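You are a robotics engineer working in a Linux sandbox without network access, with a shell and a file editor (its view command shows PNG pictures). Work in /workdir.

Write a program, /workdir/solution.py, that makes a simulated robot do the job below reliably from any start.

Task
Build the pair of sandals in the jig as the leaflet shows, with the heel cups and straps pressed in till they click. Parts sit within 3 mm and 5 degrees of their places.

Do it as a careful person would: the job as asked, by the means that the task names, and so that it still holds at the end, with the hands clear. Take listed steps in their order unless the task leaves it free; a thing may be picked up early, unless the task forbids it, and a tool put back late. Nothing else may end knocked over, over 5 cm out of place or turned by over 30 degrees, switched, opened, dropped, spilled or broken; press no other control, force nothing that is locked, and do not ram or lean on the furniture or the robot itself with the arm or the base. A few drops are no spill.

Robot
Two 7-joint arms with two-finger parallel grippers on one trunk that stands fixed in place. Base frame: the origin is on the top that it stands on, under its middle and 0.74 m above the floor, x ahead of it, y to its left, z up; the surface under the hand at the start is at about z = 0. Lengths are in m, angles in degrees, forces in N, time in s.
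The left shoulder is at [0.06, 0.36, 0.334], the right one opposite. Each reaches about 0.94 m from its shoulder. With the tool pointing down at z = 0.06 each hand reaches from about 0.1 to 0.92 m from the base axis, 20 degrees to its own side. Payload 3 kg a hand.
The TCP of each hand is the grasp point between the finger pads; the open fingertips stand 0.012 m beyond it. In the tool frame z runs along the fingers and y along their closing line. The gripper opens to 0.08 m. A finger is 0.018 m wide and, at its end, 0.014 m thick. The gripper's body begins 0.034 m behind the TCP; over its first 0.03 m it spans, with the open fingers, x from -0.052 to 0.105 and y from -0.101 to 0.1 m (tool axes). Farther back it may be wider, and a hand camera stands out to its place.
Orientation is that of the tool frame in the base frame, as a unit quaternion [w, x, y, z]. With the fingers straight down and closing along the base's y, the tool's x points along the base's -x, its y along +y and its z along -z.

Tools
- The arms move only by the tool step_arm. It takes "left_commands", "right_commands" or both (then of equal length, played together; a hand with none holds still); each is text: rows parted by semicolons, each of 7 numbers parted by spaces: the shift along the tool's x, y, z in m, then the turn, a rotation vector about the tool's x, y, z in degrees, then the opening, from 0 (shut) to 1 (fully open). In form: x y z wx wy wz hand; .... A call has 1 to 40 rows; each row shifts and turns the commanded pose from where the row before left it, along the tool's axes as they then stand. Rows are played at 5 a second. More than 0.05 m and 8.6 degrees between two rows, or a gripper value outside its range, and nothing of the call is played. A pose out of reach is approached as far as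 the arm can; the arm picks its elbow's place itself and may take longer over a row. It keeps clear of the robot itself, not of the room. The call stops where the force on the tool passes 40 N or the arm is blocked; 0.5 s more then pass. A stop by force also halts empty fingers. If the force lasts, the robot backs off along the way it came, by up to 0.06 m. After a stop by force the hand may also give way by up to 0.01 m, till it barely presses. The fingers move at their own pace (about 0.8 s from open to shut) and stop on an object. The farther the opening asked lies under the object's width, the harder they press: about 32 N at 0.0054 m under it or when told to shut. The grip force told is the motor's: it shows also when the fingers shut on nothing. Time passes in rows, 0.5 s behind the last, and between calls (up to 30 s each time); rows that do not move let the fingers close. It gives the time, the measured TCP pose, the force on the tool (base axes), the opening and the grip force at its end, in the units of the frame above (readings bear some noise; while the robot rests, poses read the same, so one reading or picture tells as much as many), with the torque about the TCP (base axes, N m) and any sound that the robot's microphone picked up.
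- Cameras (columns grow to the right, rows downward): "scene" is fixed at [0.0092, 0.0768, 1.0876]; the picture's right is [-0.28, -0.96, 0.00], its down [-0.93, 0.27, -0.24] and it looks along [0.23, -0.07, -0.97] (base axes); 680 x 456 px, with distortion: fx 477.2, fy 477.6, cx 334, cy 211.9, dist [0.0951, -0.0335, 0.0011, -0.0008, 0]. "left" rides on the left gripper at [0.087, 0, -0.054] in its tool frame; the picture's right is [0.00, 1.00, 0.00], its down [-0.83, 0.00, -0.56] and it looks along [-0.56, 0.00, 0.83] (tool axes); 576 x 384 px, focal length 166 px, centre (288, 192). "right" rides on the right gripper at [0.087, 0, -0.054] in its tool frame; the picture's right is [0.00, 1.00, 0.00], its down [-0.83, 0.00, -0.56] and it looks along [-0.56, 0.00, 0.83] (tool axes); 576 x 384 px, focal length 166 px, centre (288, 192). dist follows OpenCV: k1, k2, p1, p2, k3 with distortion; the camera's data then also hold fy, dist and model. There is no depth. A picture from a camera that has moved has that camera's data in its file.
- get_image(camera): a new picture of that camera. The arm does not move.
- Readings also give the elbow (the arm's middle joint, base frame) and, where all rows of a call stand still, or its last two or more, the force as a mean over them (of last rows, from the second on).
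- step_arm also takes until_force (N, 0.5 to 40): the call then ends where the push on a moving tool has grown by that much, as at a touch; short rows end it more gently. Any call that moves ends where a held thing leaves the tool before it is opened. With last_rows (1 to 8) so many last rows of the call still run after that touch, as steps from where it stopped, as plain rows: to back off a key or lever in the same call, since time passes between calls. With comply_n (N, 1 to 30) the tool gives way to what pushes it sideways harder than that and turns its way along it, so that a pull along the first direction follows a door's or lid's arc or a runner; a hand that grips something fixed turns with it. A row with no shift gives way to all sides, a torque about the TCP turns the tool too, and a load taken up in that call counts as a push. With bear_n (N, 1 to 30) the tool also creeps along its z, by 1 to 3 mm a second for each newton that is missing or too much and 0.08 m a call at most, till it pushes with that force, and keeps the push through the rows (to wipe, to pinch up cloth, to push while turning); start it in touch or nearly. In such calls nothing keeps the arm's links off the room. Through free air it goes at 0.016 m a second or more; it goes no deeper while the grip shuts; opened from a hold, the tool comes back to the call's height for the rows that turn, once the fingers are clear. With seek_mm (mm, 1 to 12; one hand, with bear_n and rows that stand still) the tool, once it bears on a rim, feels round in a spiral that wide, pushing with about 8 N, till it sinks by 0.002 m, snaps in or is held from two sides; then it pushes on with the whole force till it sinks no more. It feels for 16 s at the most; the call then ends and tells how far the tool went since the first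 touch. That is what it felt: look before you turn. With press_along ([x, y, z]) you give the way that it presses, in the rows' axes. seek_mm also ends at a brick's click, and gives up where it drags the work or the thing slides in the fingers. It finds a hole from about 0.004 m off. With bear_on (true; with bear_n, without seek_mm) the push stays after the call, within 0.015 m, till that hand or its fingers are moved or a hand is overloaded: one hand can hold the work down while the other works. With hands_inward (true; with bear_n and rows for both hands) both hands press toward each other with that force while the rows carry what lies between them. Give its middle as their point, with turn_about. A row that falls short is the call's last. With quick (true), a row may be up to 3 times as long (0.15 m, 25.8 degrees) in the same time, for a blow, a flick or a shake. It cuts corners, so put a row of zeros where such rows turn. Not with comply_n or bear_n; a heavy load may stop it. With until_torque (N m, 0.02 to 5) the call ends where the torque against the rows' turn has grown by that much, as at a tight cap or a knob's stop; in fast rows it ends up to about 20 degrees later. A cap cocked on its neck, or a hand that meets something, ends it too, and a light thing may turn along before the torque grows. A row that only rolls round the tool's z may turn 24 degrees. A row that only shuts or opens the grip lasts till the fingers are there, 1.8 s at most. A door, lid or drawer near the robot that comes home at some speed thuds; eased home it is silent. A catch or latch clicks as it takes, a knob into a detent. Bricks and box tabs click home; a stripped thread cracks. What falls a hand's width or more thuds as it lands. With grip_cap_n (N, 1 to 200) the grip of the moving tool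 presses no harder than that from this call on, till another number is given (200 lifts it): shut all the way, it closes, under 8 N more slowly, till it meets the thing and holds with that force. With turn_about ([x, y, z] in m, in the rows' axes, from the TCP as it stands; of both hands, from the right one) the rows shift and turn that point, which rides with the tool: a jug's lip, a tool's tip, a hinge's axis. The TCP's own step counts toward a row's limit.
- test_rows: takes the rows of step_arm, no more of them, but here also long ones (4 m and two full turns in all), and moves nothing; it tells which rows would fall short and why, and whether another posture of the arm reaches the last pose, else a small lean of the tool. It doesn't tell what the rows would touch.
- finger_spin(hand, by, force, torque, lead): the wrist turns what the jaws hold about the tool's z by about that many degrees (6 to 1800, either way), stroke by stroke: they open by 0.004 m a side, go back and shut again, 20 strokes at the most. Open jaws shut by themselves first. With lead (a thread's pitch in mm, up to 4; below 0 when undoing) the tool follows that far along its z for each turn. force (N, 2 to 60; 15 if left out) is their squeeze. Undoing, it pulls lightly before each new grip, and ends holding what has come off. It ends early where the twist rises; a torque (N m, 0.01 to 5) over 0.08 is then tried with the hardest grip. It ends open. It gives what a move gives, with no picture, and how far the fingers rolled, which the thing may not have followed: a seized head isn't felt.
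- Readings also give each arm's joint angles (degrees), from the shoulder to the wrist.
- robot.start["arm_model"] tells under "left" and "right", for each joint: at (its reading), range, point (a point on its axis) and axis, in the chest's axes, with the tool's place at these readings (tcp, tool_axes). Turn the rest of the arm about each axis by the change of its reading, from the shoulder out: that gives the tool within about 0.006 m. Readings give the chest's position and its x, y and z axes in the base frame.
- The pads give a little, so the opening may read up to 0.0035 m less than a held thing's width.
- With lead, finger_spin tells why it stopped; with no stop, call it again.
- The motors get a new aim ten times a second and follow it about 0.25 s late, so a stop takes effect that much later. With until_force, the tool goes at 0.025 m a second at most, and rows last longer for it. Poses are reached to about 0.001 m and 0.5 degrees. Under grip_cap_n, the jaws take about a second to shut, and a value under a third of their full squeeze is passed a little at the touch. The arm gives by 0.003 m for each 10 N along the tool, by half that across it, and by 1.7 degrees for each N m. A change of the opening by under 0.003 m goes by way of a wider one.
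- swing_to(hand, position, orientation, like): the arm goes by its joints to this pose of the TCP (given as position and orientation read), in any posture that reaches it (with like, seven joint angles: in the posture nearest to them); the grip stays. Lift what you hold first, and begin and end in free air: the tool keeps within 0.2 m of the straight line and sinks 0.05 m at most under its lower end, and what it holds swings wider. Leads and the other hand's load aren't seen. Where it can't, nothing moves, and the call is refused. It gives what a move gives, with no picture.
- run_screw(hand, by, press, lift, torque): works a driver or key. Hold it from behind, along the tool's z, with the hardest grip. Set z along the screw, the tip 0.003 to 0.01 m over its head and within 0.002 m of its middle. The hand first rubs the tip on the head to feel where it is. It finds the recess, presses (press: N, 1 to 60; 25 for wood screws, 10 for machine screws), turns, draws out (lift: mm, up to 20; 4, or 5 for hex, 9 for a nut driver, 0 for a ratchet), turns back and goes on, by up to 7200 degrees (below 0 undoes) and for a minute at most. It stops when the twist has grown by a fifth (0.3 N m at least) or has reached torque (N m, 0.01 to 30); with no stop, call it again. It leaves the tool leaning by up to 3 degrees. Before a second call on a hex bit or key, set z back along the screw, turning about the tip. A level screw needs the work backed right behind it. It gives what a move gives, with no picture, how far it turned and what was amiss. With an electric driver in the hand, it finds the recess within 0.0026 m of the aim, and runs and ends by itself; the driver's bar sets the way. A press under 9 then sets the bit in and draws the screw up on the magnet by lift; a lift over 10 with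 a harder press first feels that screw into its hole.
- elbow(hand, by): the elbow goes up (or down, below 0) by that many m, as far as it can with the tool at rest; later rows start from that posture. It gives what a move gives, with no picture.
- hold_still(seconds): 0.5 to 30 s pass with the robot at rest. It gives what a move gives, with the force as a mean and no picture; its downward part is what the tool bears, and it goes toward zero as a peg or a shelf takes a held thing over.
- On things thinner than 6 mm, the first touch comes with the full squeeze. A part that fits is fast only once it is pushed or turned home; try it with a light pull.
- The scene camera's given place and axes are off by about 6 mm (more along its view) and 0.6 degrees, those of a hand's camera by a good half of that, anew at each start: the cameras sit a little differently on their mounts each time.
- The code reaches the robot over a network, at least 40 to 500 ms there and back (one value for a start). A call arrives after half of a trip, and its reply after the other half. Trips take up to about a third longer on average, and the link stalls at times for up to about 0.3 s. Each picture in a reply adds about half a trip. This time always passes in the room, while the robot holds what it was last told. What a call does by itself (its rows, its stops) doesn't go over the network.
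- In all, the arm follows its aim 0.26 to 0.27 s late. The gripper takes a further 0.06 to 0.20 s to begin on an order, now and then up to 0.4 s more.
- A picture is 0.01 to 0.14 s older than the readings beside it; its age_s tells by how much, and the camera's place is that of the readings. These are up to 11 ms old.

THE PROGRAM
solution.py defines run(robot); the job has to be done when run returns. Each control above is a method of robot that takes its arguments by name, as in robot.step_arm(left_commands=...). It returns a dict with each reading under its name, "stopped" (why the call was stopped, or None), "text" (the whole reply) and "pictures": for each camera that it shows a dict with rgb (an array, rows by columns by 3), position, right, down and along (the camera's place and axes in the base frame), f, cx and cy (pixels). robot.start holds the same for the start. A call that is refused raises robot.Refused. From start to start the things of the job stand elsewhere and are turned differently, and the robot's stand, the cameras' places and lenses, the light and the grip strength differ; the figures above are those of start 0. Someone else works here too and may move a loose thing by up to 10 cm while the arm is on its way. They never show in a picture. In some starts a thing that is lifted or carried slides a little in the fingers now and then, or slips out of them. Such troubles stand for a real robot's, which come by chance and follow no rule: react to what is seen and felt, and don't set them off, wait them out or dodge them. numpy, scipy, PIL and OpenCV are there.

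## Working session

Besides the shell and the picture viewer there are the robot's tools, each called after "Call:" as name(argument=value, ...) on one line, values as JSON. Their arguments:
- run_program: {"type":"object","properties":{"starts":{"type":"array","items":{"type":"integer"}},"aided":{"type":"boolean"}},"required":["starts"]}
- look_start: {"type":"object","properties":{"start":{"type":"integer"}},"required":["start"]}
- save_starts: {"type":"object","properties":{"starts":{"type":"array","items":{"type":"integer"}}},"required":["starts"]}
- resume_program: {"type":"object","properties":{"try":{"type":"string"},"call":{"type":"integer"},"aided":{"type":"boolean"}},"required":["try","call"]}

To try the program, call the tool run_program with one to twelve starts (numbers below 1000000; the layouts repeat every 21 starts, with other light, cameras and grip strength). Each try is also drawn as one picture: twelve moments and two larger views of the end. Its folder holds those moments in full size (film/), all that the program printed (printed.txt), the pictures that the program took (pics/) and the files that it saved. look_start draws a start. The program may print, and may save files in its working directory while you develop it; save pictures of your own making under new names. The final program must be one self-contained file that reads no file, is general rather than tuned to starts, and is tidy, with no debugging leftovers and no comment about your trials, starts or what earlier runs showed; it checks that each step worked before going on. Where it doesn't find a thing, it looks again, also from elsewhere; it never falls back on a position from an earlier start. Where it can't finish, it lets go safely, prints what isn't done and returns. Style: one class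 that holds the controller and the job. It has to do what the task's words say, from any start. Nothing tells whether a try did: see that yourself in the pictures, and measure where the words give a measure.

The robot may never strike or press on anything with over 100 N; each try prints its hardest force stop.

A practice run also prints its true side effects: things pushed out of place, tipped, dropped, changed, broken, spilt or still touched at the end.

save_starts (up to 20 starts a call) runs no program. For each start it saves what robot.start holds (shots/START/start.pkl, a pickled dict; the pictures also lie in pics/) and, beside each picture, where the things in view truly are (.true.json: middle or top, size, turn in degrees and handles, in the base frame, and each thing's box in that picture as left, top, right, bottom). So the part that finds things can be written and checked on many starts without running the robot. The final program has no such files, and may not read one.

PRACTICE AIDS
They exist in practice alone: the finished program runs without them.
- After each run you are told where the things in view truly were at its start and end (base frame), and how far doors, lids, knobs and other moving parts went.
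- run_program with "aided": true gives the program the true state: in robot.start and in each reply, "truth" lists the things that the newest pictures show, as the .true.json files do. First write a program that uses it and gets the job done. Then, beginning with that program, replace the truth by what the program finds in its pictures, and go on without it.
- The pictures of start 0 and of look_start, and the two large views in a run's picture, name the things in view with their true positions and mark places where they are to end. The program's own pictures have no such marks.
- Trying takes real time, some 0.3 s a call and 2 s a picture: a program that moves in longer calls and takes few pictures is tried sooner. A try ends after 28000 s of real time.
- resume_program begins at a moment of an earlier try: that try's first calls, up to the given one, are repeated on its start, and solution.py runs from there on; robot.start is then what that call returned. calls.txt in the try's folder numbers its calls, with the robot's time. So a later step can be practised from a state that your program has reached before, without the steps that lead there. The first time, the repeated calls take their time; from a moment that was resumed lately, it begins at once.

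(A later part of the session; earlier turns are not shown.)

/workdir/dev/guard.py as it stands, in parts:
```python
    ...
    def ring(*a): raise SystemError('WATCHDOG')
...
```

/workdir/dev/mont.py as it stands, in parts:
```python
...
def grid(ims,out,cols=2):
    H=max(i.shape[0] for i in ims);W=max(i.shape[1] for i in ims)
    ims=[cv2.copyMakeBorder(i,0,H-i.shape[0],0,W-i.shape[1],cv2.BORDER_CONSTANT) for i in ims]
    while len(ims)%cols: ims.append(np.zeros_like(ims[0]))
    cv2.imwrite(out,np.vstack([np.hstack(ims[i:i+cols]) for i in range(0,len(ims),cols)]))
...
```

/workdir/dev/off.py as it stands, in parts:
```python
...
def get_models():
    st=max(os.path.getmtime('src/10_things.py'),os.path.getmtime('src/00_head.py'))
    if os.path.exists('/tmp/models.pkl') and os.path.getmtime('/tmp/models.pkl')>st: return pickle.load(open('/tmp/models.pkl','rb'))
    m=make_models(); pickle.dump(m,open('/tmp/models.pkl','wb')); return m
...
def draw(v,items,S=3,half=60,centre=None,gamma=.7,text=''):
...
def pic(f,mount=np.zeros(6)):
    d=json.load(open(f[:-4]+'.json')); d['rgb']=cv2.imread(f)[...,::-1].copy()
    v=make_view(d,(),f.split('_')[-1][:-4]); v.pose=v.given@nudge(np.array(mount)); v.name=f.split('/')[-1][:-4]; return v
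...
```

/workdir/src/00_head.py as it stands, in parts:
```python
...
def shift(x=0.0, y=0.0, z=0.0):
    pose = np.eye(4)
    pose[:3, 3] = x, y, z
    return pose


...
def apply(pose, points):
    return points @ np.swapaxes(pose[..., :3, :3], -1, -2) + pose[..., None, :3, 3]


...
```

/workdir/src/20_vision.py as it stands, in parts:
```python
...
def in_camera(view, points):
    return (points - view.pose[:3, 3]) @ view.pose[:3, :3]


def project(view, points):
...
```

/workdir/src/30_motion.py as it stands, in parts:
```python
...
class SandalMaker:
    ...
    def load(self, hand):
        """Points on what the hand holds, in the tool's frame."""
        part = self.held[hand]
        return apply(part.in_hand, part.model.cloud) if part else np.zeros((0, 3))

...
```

```bash
cd /workdir; sed -n 271,530p src/40_job.py
```

```text
        if not -.006 < width - grasps.widths[index] < .004:
            raise RuntimeError('the fingers did not shut on the %s as they should' % part.kind)
        part.width, part.in_hand = width, shift(*(inv(self.tool(hand)) @ tool)[:3, 3] * (1, 0, 1)) @ inv(grasps.tools[index])
        if giver:
            self.release(giver)
        self.held[hand] = part
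        if not giver:
            part.rest = part.pose
            in_rack = (self.room_gap(apply(part.pose, part.model.tips)) < -.004).any()
            way = part.pose[:3, 2] if in_rack else np.array([0, 0, 1])
            if self.glide(hand, shift(*way * .024) @ self.aim[hand], .004, until_force=15):
                self.release(hand)
                raise RuntimeError('the %s is caught on something' % part.kind)
            self.glide(hand, shift(z=.04) @ self.aim[hand], .01, until_force=15)
        if not self.follow(part, [self.picture(hand)], least=.5):
            self.locate(part)

    def release(self, hand):
        """Opens the fingers a little and draws them back."""
        self.held[hand] = None
        self.set_fingers(hand, self.width(hand) + LOOSE + .002)
        self.glide(hand, self.aim[hand] @ shift(z=-BACK), .005, until_force=10)

    def align(self, hand, tool):
        """Brings the tool to a pose near by, as exactly as the arm can."""
        wish = tool
        for _ in range(3):
            if not self.swing(hand, wish):
                self.glide(hand, wish, .002, until_force=5)
            miss = tool[:3, 3] - self.tool(hand)[:3, 3]
            self.note('align', miss * 1e3, gap(tool, self.tool(hand))[1])
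            if norm(miss) < .0007:
                return
            wish = shift(*miss * .7) @ wish

    def offer(self, giver, part):
        """Holds a part out so that the other hand can take it with a grip that gets it home."""
        taker, grasps, grip = OTHER[giver], part.model.grasps, inv(part.in_hand)
        costs = grasps.costs + part.failures + self.placings(taker, part, grasps.tools, grasps.widths).costs
        offers, count = [], 1500
        for index in self.next_grips(part, grip, part.width + LOOSE + .002, costs)[:5]:
            poses = np.tile(np.eye(4), (count, 1, 1))
            poses[:, :3, :3] = Rotation.random(count, random_state=self.rng).as_matrix()
            poses[:, :3, 3] = self.rng.uniform((.2, -.1, .11), (.38, .1, .24), (count, 3))
            tools = {giver: poses @ grip, taker: poses @ grasps.tools[index]}
            lean = sum(np.maximum(tools[hand][:, :3, 2] @ unit(np.array([0, SIDE[hand], .7])), -.8) for hand in HANDS)
            keep = np.argsort(lean)[:150]
            for hand in HANDS:
                keep = keep[self.hand_gap(hand, tools[hand][keep], WIDEST, part, alone=True) > .035][:70]
            (giving, first), (taking, second) = (self.postures(hand, tools[hand][keep], READY, True) for hand in tools)
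            between = ball_gaps(forward(giver, giving)[1], RADII, forward(taker, taking)[1], RADII)
            total = (costs[index] + first + second + 200 * poses[keep, 2, 3] + 3000 * np.maximum(.04 - between, 0)
                     + np.where(between < .015, np.inf, 0))
            offers += [offer for offer in zip(total, giving) if offer[0] < np.inf]
        self.note('offers', len(offers), min([offer[0] for offer in offers], default=None))
        if not offers:
            self.set_down(giver)
            raise RuntimeError('the %s could not be handed over' % part.kind)
        self.park(taker)
        self.travel(giver, min(offers, key=lambda offer: offer[0])[1])
        part.sure = False

    def set_down(self, hand):
        """Puts a sole back where it lay, or a small part on a free spot of the table."""
        part, count = self.held[hand], 300
        if part.kind in SOLES:
            tools = (part.rest @ inv(part.in_hand))[None]
        else:
            tools = np.array([turn('z', yaw) @ self.tool(hand) for yaw in self.rng.uniform(0, 360, count)])
            tools[:, :2, 3] = self.rng.uniform((.14, -.5), (.3, .5), (count, 2))
            tools[:, 2, 3] -= self.lowest(hand, tools)
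            gaps = self.hand_gap(hand, shift(z=.025) @ tools, WIDEST, load=self.load(hand))
            tools = tools[gaps > min(gaps.max() - .002, .02)]
        joints, costs = self.postures(hand, shift(z=.05) @ tools)
        if costs.min() == np.inf:
            raise RuntimeError('there is no room to put the %s down' % part.kind)
        self.travel(hand, joints[costs.argmin()])
        self.glide(hand, shift(z=-.052) @ self.aim[hand], .003, until_force=3)
        self.release(hand)
        part.sure = False

    # ------------------------------------------------------------ building

    def measure(self, hand, part):
        """Measures a held part and what it is to go on in the same two pictures."""
        views = [self.picture(camera) for camera in HANDS]
        if not (self.follow(part, views) or self.refit(part, views)):
            self.locate(part)
            raise RuntimeError('the %s has moved in the fingers' % part.kind)
        footbed = self.part('footbed', part.side)
        if not (self.check_jig(views) if part.kind in SOLES else self.follow(footbed, views, SEATED, .5)):
            self.locate_jig(OTHER[hand])
            raise RuntimeError('the place for the %s is not where it was' % part.kind)

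    def height(self, part):
        return (inv(self.seat(part)) @ part.pose)[2, 3]

    def place(self, hand, part, plan):
        """Lines a held part up over its seat, with the other hand watching, and lowers it in."""
        watcher, entry, twin, early = OTHER[hand], ENTRY[part.kind], plan.twins[0], plan.early[0]

        def tool_at(height):
            return self.seat(part) @ shift(z=height) @ twin @ inv(part.in_hand)

        self.park(watcher)
        self.travel(hand, plan.joints[0])
        seen = [SimpleNamespace(pose=self.tool(hand) @ LENS)]
        watched = np.vstack([apply(self.seat(part) @ shift(z=up), part.model.cloud[::4]) for up in (.02, entry + HOVER)])
        for attempt in range(3):
            seen.append(self.look(watcher, watched, .16, seen, 55, 20, .035))
            for _ in range(3):
                self.measure(hand, part)
                if self.way_gap(hand, tool_at(early)[None], np.array([part.width + LOOSE]), part, True)[0] < -.001:
                    raise RuntimeError('the %s has turned in the fingers' % part.kind)
                if apart(part.model, part.pose, self.seat(part) @ shift(z=entry + .003)) < .0009:
                    break
                self.align(hand, tool_at(entry + .003))
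            if self.lower(hand, part, early):
                break
            self.glide(hand, shift(z=entry + .01 - self.height(part)) @ self.aim[hand], .004, until_force=20)
        else:
            self.set_down(hand)
            raise RuntimeError('the %s does not go in' % part.kind)
        if part.kind in PEGGED and not early:
            self.push(hand, part, self.height(part) + .004)
        self.release(hand)
        self.inspect(part, self.seat(part) @ twin)

    def lower(self, hand, part, early):
        """Lowers a part into its seat by feel, gently at first. Returns whether it went in."""
        goal, near = (early, early + .003) if part.kind in PEGGED else (0, min(early + .005, ENTRY[part.kind] - .001))
        for force in (4, 8, 12):
            stopped = self.glide(hand, shift(z=goal - self.height(part)) @ self.aim[hand], .002, until_force=force)
            self.note('lowered', stopped, self.height(part) * 1e3, self.state[hand + '_force'], self.heard)
            on_top = part.kind not in SOLES and self.height(part) > ENTRY[part.kind] - .003
            if not stopped or on_top or self.height(part) < near:
                break
        return not stopped or self.height(part) < near

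    def inspect(self, part, seat):
        """Checks with both cameras that a part that was let go of lies in its seat, or finds how else it lies."""
        views, left_at = [self.picture(camera) for camera in HANDS], part.pose
        part.pose = seat
        part.sure = self.follow(part, views, SEATED, .65)
        if not part.sure:
            part.pose = left_at
            part.sure = self.follow(part, views, FREE, .65)

    def push(self, hand, part, depth):
        """Pushes a part down and listens for its click."""
        stopped = self.glide(hand, shift(z=-depth) @ self.aim[hand], .001, until_force=15)
        part.clicked = part.clicked or self.clicks() > part.clicks_before
        self.note('pushed', stopped, self.height(part) * 1e3, self.state[hand + '_force'], self.heard)

    def clicks(self):
        return self.heard.count('snap') + self.heard.count('click')

    def press(self, part):
        """Presses a part whose pegs stand in their holes, with shut fingers."""
        tools = np.array([self.seat(part) @ shift(*part.model.top) @ turn('z', yaw) @ DOWN @ shift(z=-TIP)
                          for yaw in range(0, 360, 30)])
        tools = tools[self.way_gap(HANDS[0], tools, np.zeros(len(tools)), part, True) > .003]
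        above = shift(z=self.height(part) + .015) @ tools
        options = [(cost, hand, joints) for hand in HANDS
                   for joints, cost in zip(*self.postures(hand, above, self.joints(hand), True)) if cost < np.inf]
        if not options:
            raise RuntimeError('there is no room to press the %s' % part.kind)
        _, hand, joints = min(options, key=lambda option: option[0])
        self.park(OTHER[hand])
        self.set_fingers(hand, 0)
        self.travel(hand, joints)
        part.sure = False
        self.push(hand, part, self.height(part) + .02)
        self.glide(hand, shift(z=.04) @ self.aim[hand], .01)

    def is_home(self, part):
        return (part.sure and not self.holder(part) and apart(part.model, part.pose, self.seat(part)) < .003
                and (part.clicked or part.kind not in PEGGED))

    def is_started(self, part):
        """Whether all of a part's pegs stand in their holes."""
        if part.kind not in PEGGED:
            return False
        tips = apply(inv(twins(part.model, self.seat(part))) @ part.pose, part.model.tips) - part.model.tips
        return ((norm(tips[..., :2], axis=-1) < .003) & (tips[..., 2] < PEG - .003)).all(1).any()

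    def complete(self, part):
        """Does whatever a part needs next until it is seen to be home."""
        part.clicks_before = self.clicks()
        for _ in range(30):
            try:
                holder = self.holder(part)
                plan = holder and self.placings(holder, part, inv(part.in_hand)[None], np.array([part.width]))
                if holder and plan.costs[0] < np.inf:
                    self.place(holder, part, plan)
                elif holder:
                    self.offer(holder, part)
                    self.locate(part)
                    self.pick(part)
                elif not part.sure or not part.known:
                    self.locate(part)
                    part.sure = True
                elif self.is_home(part):
                    return
                elif self.is_started(part):
                    self.press(part)
                else:
                    self.pick(part)
            except (RuntimeError, self.robot.Refused) as trouble:
                print('Trying again: %s.' % trouble)
                self.back_off()
        raise RuntimeError('the %s %s would not go home' % (part.side, part.kind))

    def back_off(self):
        """Draws the hands out of tight places."""
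        for hand in sorted(HANDS, key=lambda hand: self.held[hand] is not None):
            if self.clearance(hand, self.joints(hand)[None])[0] < .01:
                self.aim[hand] = self.tool(hand)
                if self.held[hand]:
                    self.glide(hand, shift(z=.03) @ self.aim[hand], .005, until_force=15)
                else:
                    self.release(hand)

    def prepare(self):
        self.find_jig()
        for hand in HANDS:
            self.park(hand)
        views = self.calibrate()
        for part in sorted(self.parts, key=lambda part: part.kind == 'heel cup'):
            self.search(part, views)

    def build(self):
        for kind in STEPS:
            pair = [self.part(kind, side) for side in HANDS]
            if kind not in SOLES and all(part.known for part in pair) and pair[0].pose[1, 3] < pair[1].pose[1, 3]:
                pair[0].side, pair[1].side = HANDS[::-1]
            for part in pair:
                part.sure = part.sure or part.known and kind not in PEGGED
                self.complete(part)
                print('The %s %s is in place.' % (part.side, kind))

    def run(self):
        try:
            self.prepare()
            self.build()
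        except (RuntimeError, self.robot.Refused) as trouble:
            print('Stopped: %s.' % trouble)
            print('Not done: %s.' % ', '.join('%s %s' % (part.side, part.kind) for part in self.parts
                                               if self.jig is None or not self.is_home(part)))
        for hand in HANDS if self.jig is not None else ():
            try:
                if self.held[hand]:
                    self.set_down(hand)
                self.park(hand)
            except (RuntimeError, self.robot.Refused) as trouble:
                print('The %s hand is not clear: %s.' % (hand, trouble))


def run(robot):
    SandalMaker(robot).run()
```

```bash
cd /workdir; cat dev/log.py dev/guard.py dev/mk.sh dev/p.sh dev/sub.py dev/off.py dev/mont.py; ls runs | tail -20; ls runs/017_start8 | head -30
```

```text
import pickle as _pk, time as _tm, traceback as _tb
np.set_printoptions(precision=4, suppress=True, linewidth=200)
_n = [0]; _t0 = _tm.time()
def _draw(v, model, pose, text):
    c = apply(pose, model.middle[None])[0]; half = int(np.clip((.12 if model.kind in SOLES else .06) * v.focal / max(in_camera(v, c)[2], .03), 30, 190))
    u0 = np.clip(np.round(project(v, c)).astype(int) - half, 0, v.size - 2 * half); S = 150 / half
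    im = cv2.resize((255 * (np.clip(v.rgb[u0[1]:u0[1] + 2 * half, u0[0]:u0[0] + 2 * half, ::-1], 0, 255) / 255.) ** .7).astype(np.uint8), (300, 300), interpolation=cv2.INTER_CUBIC)
    for q in np.clip((outline(v, model, pose)[2] - u0 + .5) * S - .5, -99, 999): cv2.circle(im, tuple(int(x) for x in np.round(q * 16)), 8, (0, 255, 0), -1, cv2.LINE_AA, 4)
    cv2.putText(im, text, (3, 14), 0, .45, (0, 255, 255), 1)
    return im
def _note(s, *a, part=None, fit=None):
    tag = ''
    if fit is not None:
        _n[0] += 1; tag = 'f%03d' % _n[0]
        vs = s.views if len(s.views) <= 3 else nearest(s.views, fit.pose[:3, 3])
        if vs: cv2.imwrite(tag + '.jpg', np.hstack([_draw(v, part.model, fit.pose, '%s %s %s %.2f' % (tag, v.hand[0], part.kind, fit.score)) for v in vs]))
        if fit.score < .62 or KEEP:
            with open(tag + '.pkl', 'wb') as f: _pk.dump({'views': [{k: (np.round(x).astype(np.uint8) if k == 'rgb' else x) for k, x in vars(v).items() if k not in ('masks', 'covers', 'fixed')} for v in vs], 'kind': part.kind, 'side': part.side, 'from': part.pose, 'to': fit.pose, 'jig': s.jig, 'parts': [(p.kind, p.side, p.pose, p.known) for p in s.parts]}, f)
        a += (np.round(vector_of(inv(s.jig) @ fit.pose) * [1e3, 1e3, 1e3, 57.3, 57.3, 57.3], 1),)
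    print('%5.0f c%d %s' % (s.state['time_s'], _calls[0], tag), *['%.4g' % x if isinstance(x, float) else ' '.join(x.split())[:30] if isinstance(x, str) else x for x in a], flush=True)
SandalMaker.note = _note
_calls = [0]
class _Counted:
    def __init__(s, r): s._r = r; s.start = r.start; s.Refused = r.Refused
    def __getattr__(s, k):
        def call(**a):
            _calls[0] += 1
            try: out = getattr(s._r, k)(**a)
            except s._r.Refused as e: print('      refused c%d' % _calls[0], k, str(e)[:110], np.round(a.get('like', []))); raise
            if out.get('stopped') or out.get('heard'): print('      c%d %s stopped=%s heard=%s' % (_calls[0], k, str(out.get('stopped'))[:75], out.get('heard')))
            return out
        return call
KEEP = False
TROUBLES = 5
RESUME = None
_troubles = [0]
_back_off, _complete, _prepare = SandalMaker.back_off, SandalMaker.complete, SandalMaker.prepare
def _counted_back_off(s):
    _troubles[0] += 1
    print('      ' + ' <- '.join('%s:%d' % (f.name, f.lineno) for f in _tb.extract_tb(__import__('sys').exc_info()[2])[::-1][:5]))
    if _troubles[0] >= TROUBLES: raise SystemError('too many troubles')
    _back_off(s)
def _saved_complete(s, part):
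    if not s.is_home(part):
        keep = {k: v for k, v in vars(s).items() if k not in ('robot', 'views', 'state', 'parts', 'jig_model')}
        keep['readings'] = {k: v for k, v in s.state.items() if k.startswith(('left_', 'right_', 'time'))}
        keep['parts'] = [{k: v for k, v in vars(p).items() if k != 'model'} for p in s.parts]
        with open('state_%d.pkl' % _calls[0], 'wb') as f: _pk.dump(keep, f)
        print('==== %s %s from call %d' % (part.side, part.kind, _calls[0]))
    _complete(s, part)
def _resumed(s):
    if not RESUME: return _prepare(s)
    keep = _pk.load(open(RESUME, 'rb'))
    for p, k in zip(s.parts, keep.pop('parts')):
        k.pop('failures'); vars(p).update(k)
    keep.pop('readings'); vars(s).update(keep); _calls[0] = int(RESUME[:-4].split('_')[-1])
SandalMaker.back_off, SandalMaker.complete, SandalMaker.prepare = _counted_back_off, _saved_complete, _resumed
def run(robot):
    SandalMaker(_Counted(robot)).run()


import os as _os, sys as _sys, threading as _th, time as _time, signal as _sig
_inner = run
def run(robot):
    def ring(*a): raise SystemError('WATCHDOG')
    def bark(): print('WATCHDOG hard', flush=True); _os._exit(3)
    try: _sig.signal(_sig.SIGALRM, ring); _sig.alarm(LIMIT_S)
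    except ValueError as e: print('no alarm', e)
    t = _th.Timer(LIMIT_S + 40, bark); t.daemon = True; t.start(); t0 = _time.time()
    try: _inner(robot)
    except SystemError as e: print("DEV STOP", e)
    finally: t.cancel(); print('real %.0f s, cpu %.0f s' % (_time.time() - t0, _time.process_time()))
#!/bin/bash
# mk.sh limit [extra files]
cd /workdir; L=$1; shift
(cat src/*.py dev/log.py "$@"; echo "LIMIT_S = $L"; cat dev/guard.py) > solution.py; python3 -c "import solution"
#!/bin/bash
# p.sh run_dir : compact log
grep -v "align\|^  File\|^    [a-z~^_]\|^   *[~^]" /workdir/runs/$1/printed.txt | sed 's/the force on the tool changed by as much as *heard=None/F/; s/ fit / /; s/stopped in row/row/; s/  */ /g; s/\[ /[/g' | cut -c1-${2:-170}
import re
T='/workdir/src/10_things.py';V='/workdir/src/20_vision.py';M='/workdir/src/30_motion.py';J='/workdir/src/40_job.py';H='/workdir/src/00_head.py';L='/workdir/dev/log.py'
def sub(f,a,b,n=1):
    s=open(f).read(); assert s.count(a)>=1,(f,a)
    if n==1: assert s.count(a)==1,(f,a,s.count(a))
    open(f,'w').write(s.replace(a,b))
def swap(f,name,new):
    """replace a whole def (method or function)"""
    s=open(f).read(); m=re.search(r'^( *)def %s\('%name,s,re.M); assert m,name
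    ind=m.group(1); e=re.search(r'\n\n+(?=%s\S|\Z)'%(' {0,%d}'%len(ind)),s[m.start():])
    # skip blank lines inside the body
    pos=m.start(); 
    for e in re.finditer(r'\n\n+(?= {0,%d}\S)|\n*\Z'%len(ind),s[pos:]): break
    open(f,'w').write(s[:pos]+new.strip('\n')+s[pos+e.start():])
# offline harness
import sys,glob,pickle,time,os
sys.path.insert(0,'dev')
exec(''.join(open(f).read() for f in sorted(glob.glob('src/*.py'))))
from mont import grid
np.set_printoptions(precision=2,suppress=True,linewidth=170)
def get_models():
    st=max(os.path.getmtime('src/10_things.py'),os.path.getmtime('src/00_head.py'))
    if os.path.exists('/tmp/models.pkl') and os.path.getmtime('/tmp/models.pkl')>st: return pickle.load(open('/tmp/models.pkl','rb'))
    m=make_models(); pickle.dump(m,open('/tmp/models.pkl','wb')); return m
def loadv(f):
    d=pickle.load(open(f,'rb')); v=SimpleNamespace(**d['view']); v.rgb=v.rgb.astype(np.float32); v.masks={}
    if 'covers' not in vars(v): v.covers=np.full(v.rgb.shape[:2],np.inf,np.float32)
    v.d=d; v.name=f.split('/')[-1][:-4]; return v
def loadall(run,pat): return [loadv(f) for f in sorted(glob.glob('%s/%s.pkl'%(run,pat)))]
RUNS=sorted(glob.glob('runs/01[34]_*'))
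def draw(v,items,S=3,half=60,centre=None,gamma=.7,text=''):
    if centre is None: centre=apply(items[0][1],items[0][0].middle[None])[0]
    if half: 
        u0=np.clip(np.round(project(v,np.array(centre))).astype(int)-half,0,v.size-2*half); im=v.rgb[u0[1]:u0[1]+2*half,u0[0]:u0[0]+2*half,::-1]
    else: u0=np.zeros(2); im=v.rgb[...,::-1]
    im=cv2.resize((255*(np.clip(im,0,255)/255.)**gamma).astype(np.uint8),None,fx=S,fy=S,interpolation=cv2.INTER_CUBIC)
    for model,pose in items:
        for q in (outline(v,model,pose)[2]-u0+.5)*S-.5: cv2.circle(im,tuple(np.round(q*16).astype(int)),9,(0,255,0),-1,cv2.LINE_AA,4)
    cv2.putText(im,text,(3,14),0,.45,(0,255,255),1)
    return im
import json
def pic(f,mount=np.zeros(6)):
    d=json.load(open(f[:-4]+'.json')); d['rgb']=cv2.imread(f)[...,::-1].copy()
    v=make_view(d,(),f.split('_')[-1][:-4]); v.pose=v.given@nudge(np.array(mount)); v.name=f.split('/')[-1][:-4]; return v
def load_state(f):
    global make_models
    ms=get_models(); mm=make_models; make_models=lambda: ms
    s=SandalMaker(SimpleNamespace(start=pickle.load(open('shots/0/start.pkl','rb')))); make_models=mm
    keep=pickle.load(open(f,'rb'))
    for p,k in zip(s.parts,keep.pop('parts')):
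        k.pop('failures'); vars(p).update(k)
    r=keep.pop('readings',None); vars(s).update(keep)
    if r: s.state.update(r)
    else:
        for h in HANDS: put(s,h,READY)
    s.note=lambda *a,**k: print(*a)
    return s
def put(s,h,q):
    t=forward(h,q)[0]; x,y,z,w=Rotation.from_matrix(t[:3,:3]).as_quat()
    s.state.update({h+'_joint angles':list(q),h+'_position':list(t[:3,3]),h+'_orientation':[w,x,y,z]}); s.aim[h]=t
def loadf(f):
    d=pickle.load(open(f,'rb')); vs=[]
    for v in d['views']:
        v=SimpleNamespace(**v); v.rgb=v.rgb.astype(np.float32); v.masks={}; v.covers=np.full(v.rgb.shape[:2],np.inf,np.float32); vs.append(v)
    return d,vs
import sys,pickle,cv2,numpy as np
def load(f):
    if f.endswith('.pkl'):
        d=pickle.load(open(f,'rb')); return (d['pic'] if 'pic' in d else d['view'])['rgb'][...,::-1].copy()
    return cv2.imread(f)
def grid(ims,out,cols=2):
    H=max(i.shape[0] for i in ims);W=max(i.shape[1] for i in ims)
    ims=[cv2.copyMakeBorder(i,0,H-i.shape[0],0,W-i.shape[1],cv2.BORDER_CONSTANT) for i in ims]
    while len(ims)%cols: ims.append(np.zeros_like(ims[0]))
    cv2.imwrite(out,np.vstack([np.hstack(ims[i:i+cols]) for i in range(0,len(ims),cols)]))
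def mont(fs,out,cols=2,scale=1.0,crop=None):
    ims=[]
    for f in fs:
        im=load(f)
        if crop: im=im[crop[1]:crop[3],crop[0]:crop[2]]
        im=cv2.resize(im,None,fx=scale,fy=scale,interpolation=cv2.INTER_CUBIC)
        cv2.putText(im,f.split('/')[-1][:-4],(4,16),0,0.55,(0,255,255),1)
        ims.append(im)
    grid(ims,out,cols)
if __name__=='__main__':
    a=sys.argv
    crop=None
    if a[4].startswith('c='): crop=[int(v) for v in a.pop(4)[2:].split(',')]
    mont(a[4:],a[1],int(a[2]),float(a[3]),crop)
007_start8
008_start8
009_start8
010_start8
011_start8
012_start8
013_start19
013_start6
013_start9
014_start0
014_start13
014_start17
014_start4
015_start2
016_start2
016_start3
016_start8
017_start2
017_start3
017_start8
calls.txt
f001.jpg
f002.jpg
f003.jpg
f004.jpg
f005.jpg
f006.jpg
f009.jpg
f010.jpg
f011.jpg
f012.jpg
f013.jpg
f014.jpg
f015.jpg
f016.jpg
f017.jpg
f018.jpg
f019.jpg
f020.jpg
f021.jpg
f022.jpg
f023.jpg
f024.jpg
f025.jpg
f026.jpg
f027.jpg
f028.jpg
f029.jpg
f030.jpg
f031.jpg
```

```bash
cd /workdir; dev/p.sh 017_start8 200 | sed -n '/left cushion from/,$p' | head -80; ls runs/017_start8/*.pkl
```

```text
==== left cushion from call 211
 363 c211 pick plan right 12 68.71 onward 48.08 width 0.026 tool z [0.001 0.0015 -1. ]
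 379 c218 f046 left cushion 0.8403 doubt 2.401 moved 5.825 [-112.4 158.9 11.6 -0.3 0.3 1. ]
 385 c221 gripped right 0.0247 0.026 [-0.0005 -0.0004 0.0003 -0.0035 0.0029 0.0057] [1.0, -0.6, 0.6]
 389 c224 f047 left cushion 0.7541 doubt 2.872 moved 2.9 [-110.8 161.4 75.1 -0.2 -0. 1.1]
 399 c231 f048 left cushion 0.5956 doubt 0.6825 moved 0.2089 [-62.2 52.2 58.6 -0.6 0. 19.5]
 399 c231 f049 left cushion 0.5873 doubt 2.715 moved 12.86 [-63. 42.4 65.2 -0.3 11.3 120.9]
 410 c236 f050 left cushion 0.7057 doubt 0.8826 moved 2.463 [-62.5 50.4 59.9 -2.4 0.5 19.6]
Trying again: the cushion has moved in the fingers.
 measure:1517 <- place:1540 <- complete:1623
 419 c243 f051 left cushion 0.6544 doubt 2.595 moved 0.5904 [-62.4 52.3 58.3 0.4 0. -0.2]
 419 c243 f052 left footbed 0.8448 doubt 0.2389 moved 0.8348 [1. 52.1 36. -0.1 0. -0.2]
Trying again: the cushion has turned in the fingers.
 place:1542 <- complete:1623
 435 c252 f053 left cushion 0.605 doubt 0.7053 moved 1.767 [-61.5 53.3 58.5 0.8 -0.1 -20.2]
 435 c252 f054 left footbed 0.8957 doubt 0.1857 moved 0.4939 [0.9 52.4 35.9 -0. 0.1 -0.1]
 439 c255 f055 left cushion 0.6239 doubt 2.505 moved 4.453 [-62.7 48.9 46.6 -0.5 0.3 -2.1]
 439 c255 f056 left footbed 0.9029 doubt 0.2186 moved 0.3126 [1.2 52.2 35.9 0. 0.1 -0.1]
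 442 c258 f057 left cushion 0.7254 doubt 0.6287 moved 3.455 [-62.2 49. 45. -3.7 0.7 -19.8]
 442 c258 f058 left footbed 0.889 doubt 0.223 moved 0.272 [1.4 52.2 35.9 -0.1 0. -0.2]
 c260 step_arm stopped=row 2 (right hand): F
 446 c260 lowered row 2 (right hand): 7.155 [0.4, 0.1, 1.2] 
 449 c265 f059 left cushion 0.7096 doubt 0.613 moved 0.3492 [-61.4 51.2 51.4 -1.3 0.1 -20.4]
 449 c265 f060 left footbed 0.8792 doubt 0.2008 moved 0.4949 [1. 52.2 35.8 -0.1 0.1 -0.1]
 453 c268 f061 left cushion 0.6906 doubt 0.6042 moved 0.5965 [-61.8 51.3 43.6 0. -0.6 -20.1]
 453 c268 f062 left footbed 0.8821 doubt 0.2014 moved 0.2404 [1.2 52.2 35.7 -0.1 0. -0.1]
Trying again: the cushion has turned in the fingers.
 place:1542 <- complete:1623
 456 c269 offers 0 None
 refused c271 swing_to it found no way there; nothing moved [-28. -34. 67. 121. 109. -20. -0.]
Trying again: the right arm found no way to its goal.
 travel:1066 <- set_down:1505 <- offer:1485 <- complete:1625
 463 c271 offers 0 None
 c274 step_arm stopped=row 18 (right hand): F
Trying again: the cushion could not be handed over.
 offer:1486 <- complete:1625
real 508 s, cpu 119 s
Traceback (most recent call last):
RuntimeError: the cushion could not be handed over

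During handling of the above exception, another exception occurred:

Traceback (most recent call last):
SystemError: too many troubles
runs/017_start8/f048.pkl
runs/017_start8/f049.pkl
runs/017_start8/f053.pkl
runs/017_start8/state_106.pkl
runs/017_start8/state_132.pkl
runs/017_start8/state_157.pkl
runs/017_start8/state_184.pkl
runs/017_start8/state_211.pkl
runs/017_start8/state_51.pkl
runs/017_start8/state_80.pkl
```

```bash
cd /workdir; dev/p.sh 017_start2 200 | sed -n '/left cushion from/,$p' | head -60; dev/p.sh 017_start3 200 | sed -n '/left cushion from/,$p' | head -60; python3 - <<'E'
import json
d=json.load(open('shots/0/pics/'+[f for f in __import__('os').listdir('shots/0/pics') if f.endswith('scene.true.json')][0]))
for t in (d if isinstance(d,list) else d.get('things',d)):
    if 'cush' in str(t): print(t)
E
```

```text
==== left cushion from call 286
 507 c286 pick plan left 25 73.17 onward 48.2 width 0.026 tool z [0.0021 0.0039 -1. ]
 526 c293 f054 left cushion 0.8411 doubt 2.497 moved 5.42 [-113.2 151. 11.6 0.3 0.3 1. ]
 531 c296 gripped left 0.0247 0.026 [0.0004 -0.0002 0.0003 -0.0013 -0.0025 -0.0005] [0.4, -0.1, -0.1]
 536 c299 f055 left cushion 0.8365 doubt 2.26 moved 1.882 [-112.7 150.2 77.1 1.8 0.5 1. ]
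 543 c305 f056 left cushion 0.6928 doubt 0.6978 moved 5.083 [-62.2 56. 61.1 3.7 1.3 -19.5]
 543 c305 f057 left footbed 0.7902 doubt 0.2363 moved 2.407 [-0. 51.2 36.1 0.1 0.2 0.3]
Trying again: the cushion has turned in the fingers.
 place:1542 <- complete:1623
 543 c305 offers 0 None
 c308 step_arm stopped=row 18 (left hand): F
Trying again: the cushion could not be handed over.
 offer:1486 <- complete:1625
real 559 s, cpu 129 s
Traceback (most recent call last):
RuntimeError: the cushion could not be handed over

During handling of the above exception, another exception occurred:

Traceback (most recent call last):
SystemError: too many troubles
{'name': 'heel cushion', 'centre': [0.252, 0.045, 0.021], 'size': [0.026, 0.026, 0.008], 'yaw': -90.0, 'tilt': 0, 'foot_top_z': [0.017, 0.026], 'box': [319, 216, 331, 228]}
{'name': 'heel cushion', 'centre': [0.252, -0.265, 0.021], 'size': [0.026, 0.026, 0.008], 'yaw': -90.0, 'tilt': 0, 'foot_top_z': [0.017, 0.026], 'box': [449, 181, 461, 192]}
```

```bash
cd /workdir; python3 dev/mont.py v/a.png 2 1.3 runs/017_start8/f046.jpg runs/017_start8/f047.jpg runs/017_start8/f048.jpg runs/017_start8/f053.jpg runs/017_start3/f056.jpg runs/017_start8/f061.jpg; ls runs/017_start8/pics | tail -30; dev/p.sh 017_start2 200 | tail -40
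```

```text
277_left.json
277_left.png
278_left.json
278_left.png
279_right.json
279_right.png
286_left.json
286_left.png
287_left.json
287_left.png
288_right.json
288_right.png
290_left.json
290_left.png
291_right.json
291_right.png
294_left.json
294_left.png
295_right.json
295_right.png
300_left.json
300_left.png
301_left.json
301_left.png
302_right.json
302_right.png
304_left.json
304_left.png
305_right.json
305_right.png
 340 c220 pick plan left 13 79.62 onward 48.28 width 0.026 tool z [0.001 0.0007 -1. ]
Trying again: the right arm found no way to its goal.
 travel:1066 <- park:1108 <- pick:1416 <- complete:1636
 340 c220 pick plan left 17 80.58 onward 48.28 width 0.026 tool z [0.001 0.0007 -1. ]
Trying again: the right arm found no way to its goal.
 travel:1066 <- park:1108 <- pick:1416 <- complete:1636
 340 c220 pick plan left 24 83.22 onward 48.28 width 0.026 tool z [0.001 0.0007 -1. ]
 375 c230 f049 right cushion 0.796 doubt 2.542 moved 5.723 [-116.5 -150.9 11.5 -0.3 -0.1 2.6]
 380 c233 gripped left 0.0241 0.026 [-0.0003 -0.0002 0. 0.0014 -0.0033 0.0009] [-0.6, 0.2, 0.0]
 384 c236 f050 right cushion 0.8037 doubt 3.006 moved 3.858 [-118. -147.7 75.1 -0. -0.5 -0.3]
 395 c243 f051 right cushion 0.5692 doubt 0.7815 moved 0.5557 [-63.4 -51.1 59.5 0.3 0.1 160. ]
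 395 c243 f052 right cushion 0.721 doubt 2.875 moved 14.16 [-65.6 -41. 66.7 10. -0.4 67.6]
 395 c243 f053 right footbed 0.8704 doubt 0.2093 moved 0.373 [-0.2 -52.7 35.8 0.1 0. -0.3]
Trying again: the cushion has turned in the fingers.
 place:1542 <- complete:1623
 395 c243 offers 0 None
 c246 step_arm stopped=row 18 (left hand): F
Trying again: the cushion could not be handed over.
 offer:1486 <- complete:1625
 427 c256 f054 right cushion 0.5316 doubt 1.893 moved 3.591 [-214.7 77.4 6.8 0. 0.1 1.6]
 427 c256 f055 right cushion 0.7112 doubt 2.062 moved 6.865 [-214.4 77.6 -0.9 -8.5 -0.8 3.2]
 427 c256 pick plan right 18 158 onward 37.25 width 0.026 tool z [0.0186 -0.147 -0.989 ]
 445 c263 f056 right cushion 0.8266 doubt 2.131 moved 4.501 [-214.6 79.2 -4.3 -0.3 0.1 -1.5]
 c265 step_arm stopped=row 8 (right hand): F
 450 c266 gripped right 0.0241 0.026 [0.0005 0.0007 0.0008 0.0012 0.0045 -0.001 ] [0.7, 0.0, 0.1]
 454 c269 f057 right cushion 0.7993 doubt 2.814 moved 3.804 [-213.1 83.6 59.9 -0.6 -0.1 1.2]
 463 c275 f058 right cushion 0.5794 doubt 1.208 moved 0.757 [-64.3 -51.3 59.2 -0.7 0.6 -60.1]
 463 c275 f059 right cushion 0.7257 doubt 2.639 moved 9.986 [-70.6 -54. 64.5 -7.5 3.9 1.5]
 463 c275 f060 right footbed 0.8543 doubt 0.2927 moved 0.495 [-0.5 -53. 35.7 0. -0.1 -0.3]
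Trying again: the cushion has turned in the fingers.
 place:1542 <- complete:1623
real 497 s, cpu 128 s
Traceback (most recent call last):
RuntimeError: the cushion has turned in the fingers

During handling of the above exception, another exception occurred:

Traceback (most recent call last):
SystemError: too many troubles
```

View /workdir/v/a.png

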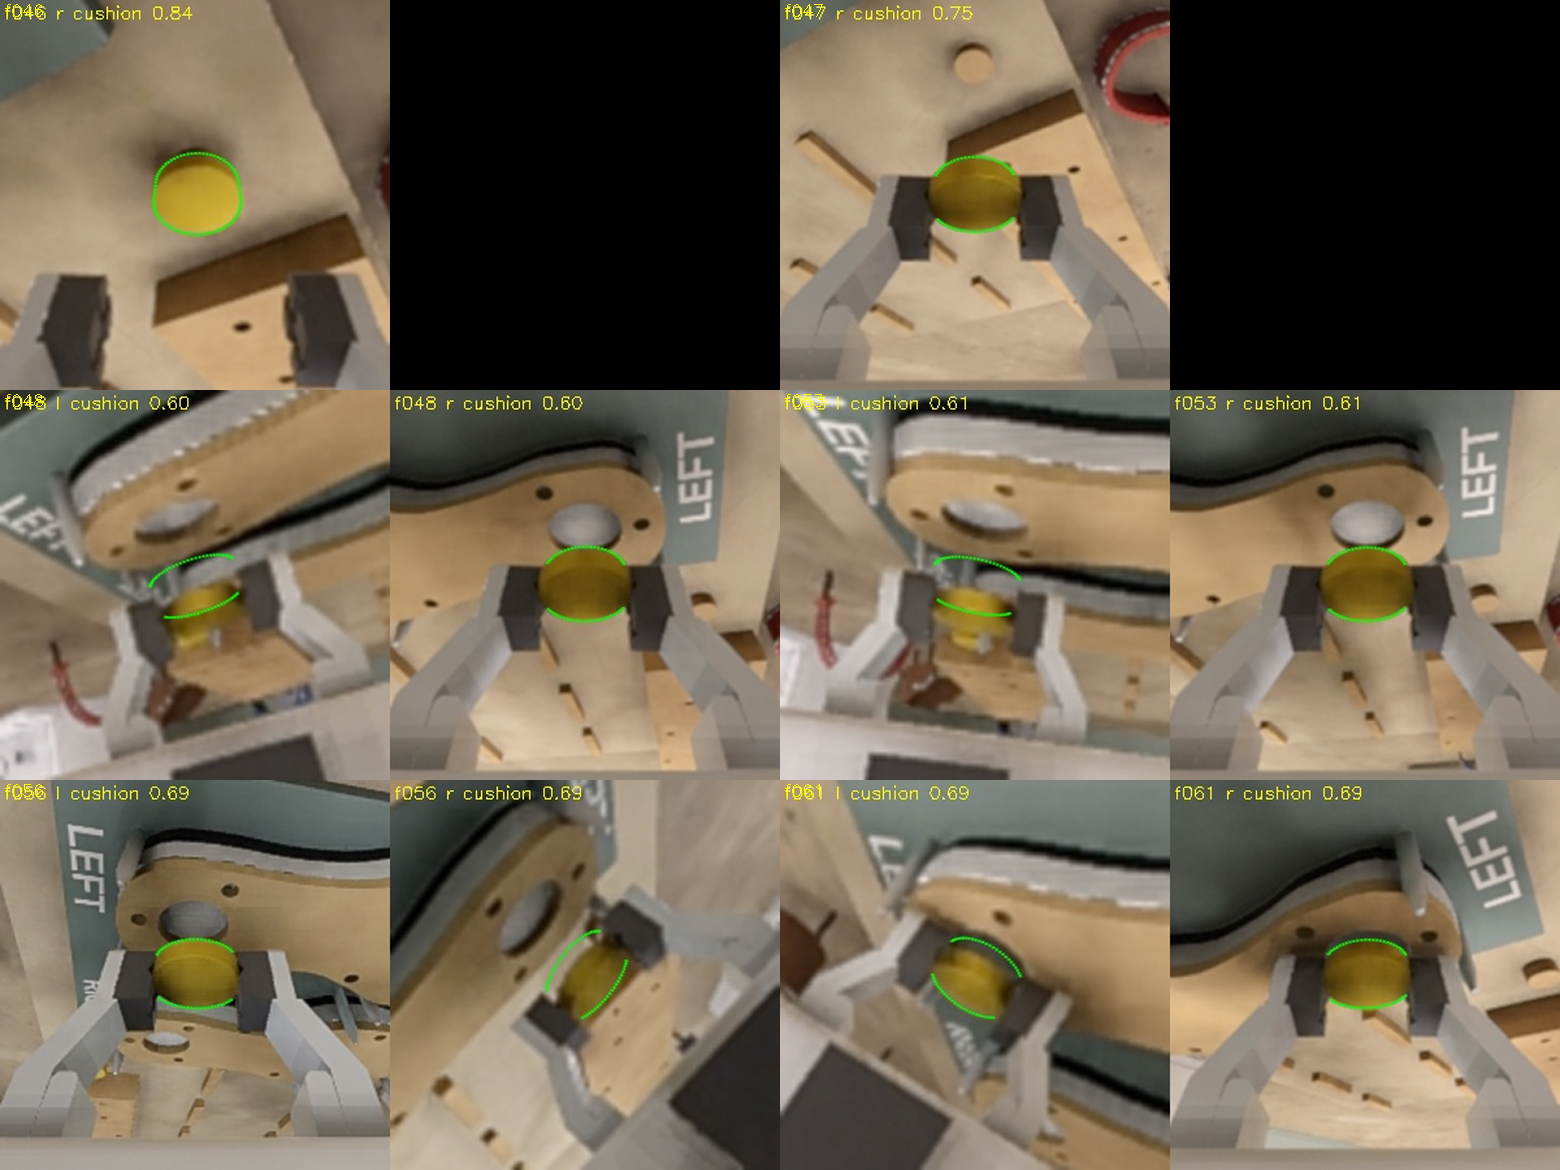

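```bash
cd /workdir; export OMP_NUM_THREADS=1 OPENBLAS_NUM_THREADS=1; ls runs/017_start8/pics | grep png | tr '\n' ' '; grep -n "calibrated" runs/017_start8/printed.txt | cut -c1-500; sed -n '212,232p' runs/017_start8/calls.txt | cut -c1-150; ls runs/017_start8 | grep -v "^f0\|state_"
```

```text
000_left.png 000_right.png 000_scene.png 004_scene.png 009_left.png 012_left.png 014_left.png 018_left.png 021_left.png 023_left.png 026_left.png 028_left.png 031_left.png 035_left.png 039_right.png 041_right.png 045_right.png 048_right.png 053_right.png 055_right.png 058_right.png 060_right.png 063_right.png 065_right.png 070_left.png 079_left.png 084_right.png 085_left.png 086_right.png 088_left.png 089_right.png 092_left.png 093_right.png 098_left.png 099_right.png 105_right.png 112_right.png 118_left.png 119_left.png 120_right.png 122_left.png 123_right.png 128_left.png 129_right.png 136_right.png 142_right.png 147_left.png 148_left.png 149_right.png 151_left.png 152_right.png 157_left.png 158_right.png 164_right.png 170_right.png 175_left.png 176_left.png 177_right.png 179_left.png 180_right.png 184_left.png 185_right.png 192_left.png 199_left.png 203_right.png 204_left.png 205_right.png 208_left.png 209_right.png 214_left.png 215_right.png 220_right.png 227_right.png 233_left.png 234_left.png 235_right.png 237_left.png 239_right.png 243_left.png 244_right.png 252_right.png 258_right.png 264_left.png 265_left.png 266_right.png 267_right.png 271_left.png 277_left.png 278_left.png 279_right.png 286_left.png 287_left.png 288_right.png 290_left.png 291_right.png 294_left.png 295_right.png 300_left.png 301_left.png 302_right.png 304_left.png 305_right.png 3:   97 c51  calibrated [0.9018 0.9036 0.8889 0.8769 0.9089 0.9162 0.816  0.8721 0.8531 0.8072 0.8454 0.5358 0.4451 0.     0.9047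 0.8742 0.8651 0.     0.8795 0.8645] [ 0.367  -0.0103 -0.0005  0.0005  0.0006 -0.0003] [-0.0013 -0.0054  0.0029  0.0048 -0.0057  0.0051] [-0.0008  0.0003  0.0063 -0.0067  0.0001  0.0026]
212 368.9 s swing_to
213 371.3 s swing_to
214 373.8 s swing_to
215 375.9 s swing_to
216 378.1 s swing_to
217 379.2 s step_arm
218 379.5 s get_image
219 381.1 s swing_to
220 383.4 s step_arm
221 384.7 s step_arm
222 386.9 s step_arm
223 389.2 s step_arm
224 389.4 s get_image
225 391.7 s swing_to
226 393.1 s swing_to
227 396.2 s swing_to
228 399.0 s swing_to
229 399.2 s get_image
230 399.6 s get_image
231 399.8 s get_image
232 402.2 s get_image
calls.txt
film
film.png
pics
printed.txt
solution.py
```

```bash
cd /workdir; export OMP_NUM_THREADS=1 OPENBLAS_NUM_THREADS=1; cat > /tmp/c1.py <<'E'
exec(open('dev/off.py').read())
ms=get_models(); m=ms['cushion','left']
ML=[-0.0013,-0.0054,0.0029,0.0048,-0.0057,0.0051]; MR=[-0.0008,0.0003,0.0063,-0.0067,0.0001,0.0026]
P='runs/017_start8/pics/'
pose=shift(.367-.115,-.0103+.155,.0165)
ims=[]
for n in ['252_right','009_left','014_left','023_left','026_left','021_left']:
    v=pic(P+n+'.png',ML if 'left' in n else MR)
    d=in_camera(v,pose[:3,3])[2]; half=int(max(12,.025*166/d)); 
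    im=draw(v,[],S=16,half=half,centre=pose[:3,3]+[0,0,.004])
    u0=np.clip(np.round(project(v,pose[:3,3]+[0,0,.004])).astype(int)-half,0,v.size-2*half)
    for z,c in ((0,(255,0,0)),(.008,(0,0,255))):
        for q in (project(v,apply(pose,ring(0,0,.013,z,48)))-u0+.5)*16-.5: cv2.circle(im,tuple(np.round(q).astype(int)),2,c,-1)
    ims.append(cv2.resize(im,(520,520),interpolation=cv2.INTER_AREA)); print(n,d)
grid(ims,'v/a.png',3)
E
python3 /tmp/c1.py
```

```text
252_right 0.12641424946202692
009_left 0.12988582011506736
014_left 0.28183487173066823
023_left 0.19576345491491365
026_left 0.19705488415737663
021_left 0.08947255165093307
```

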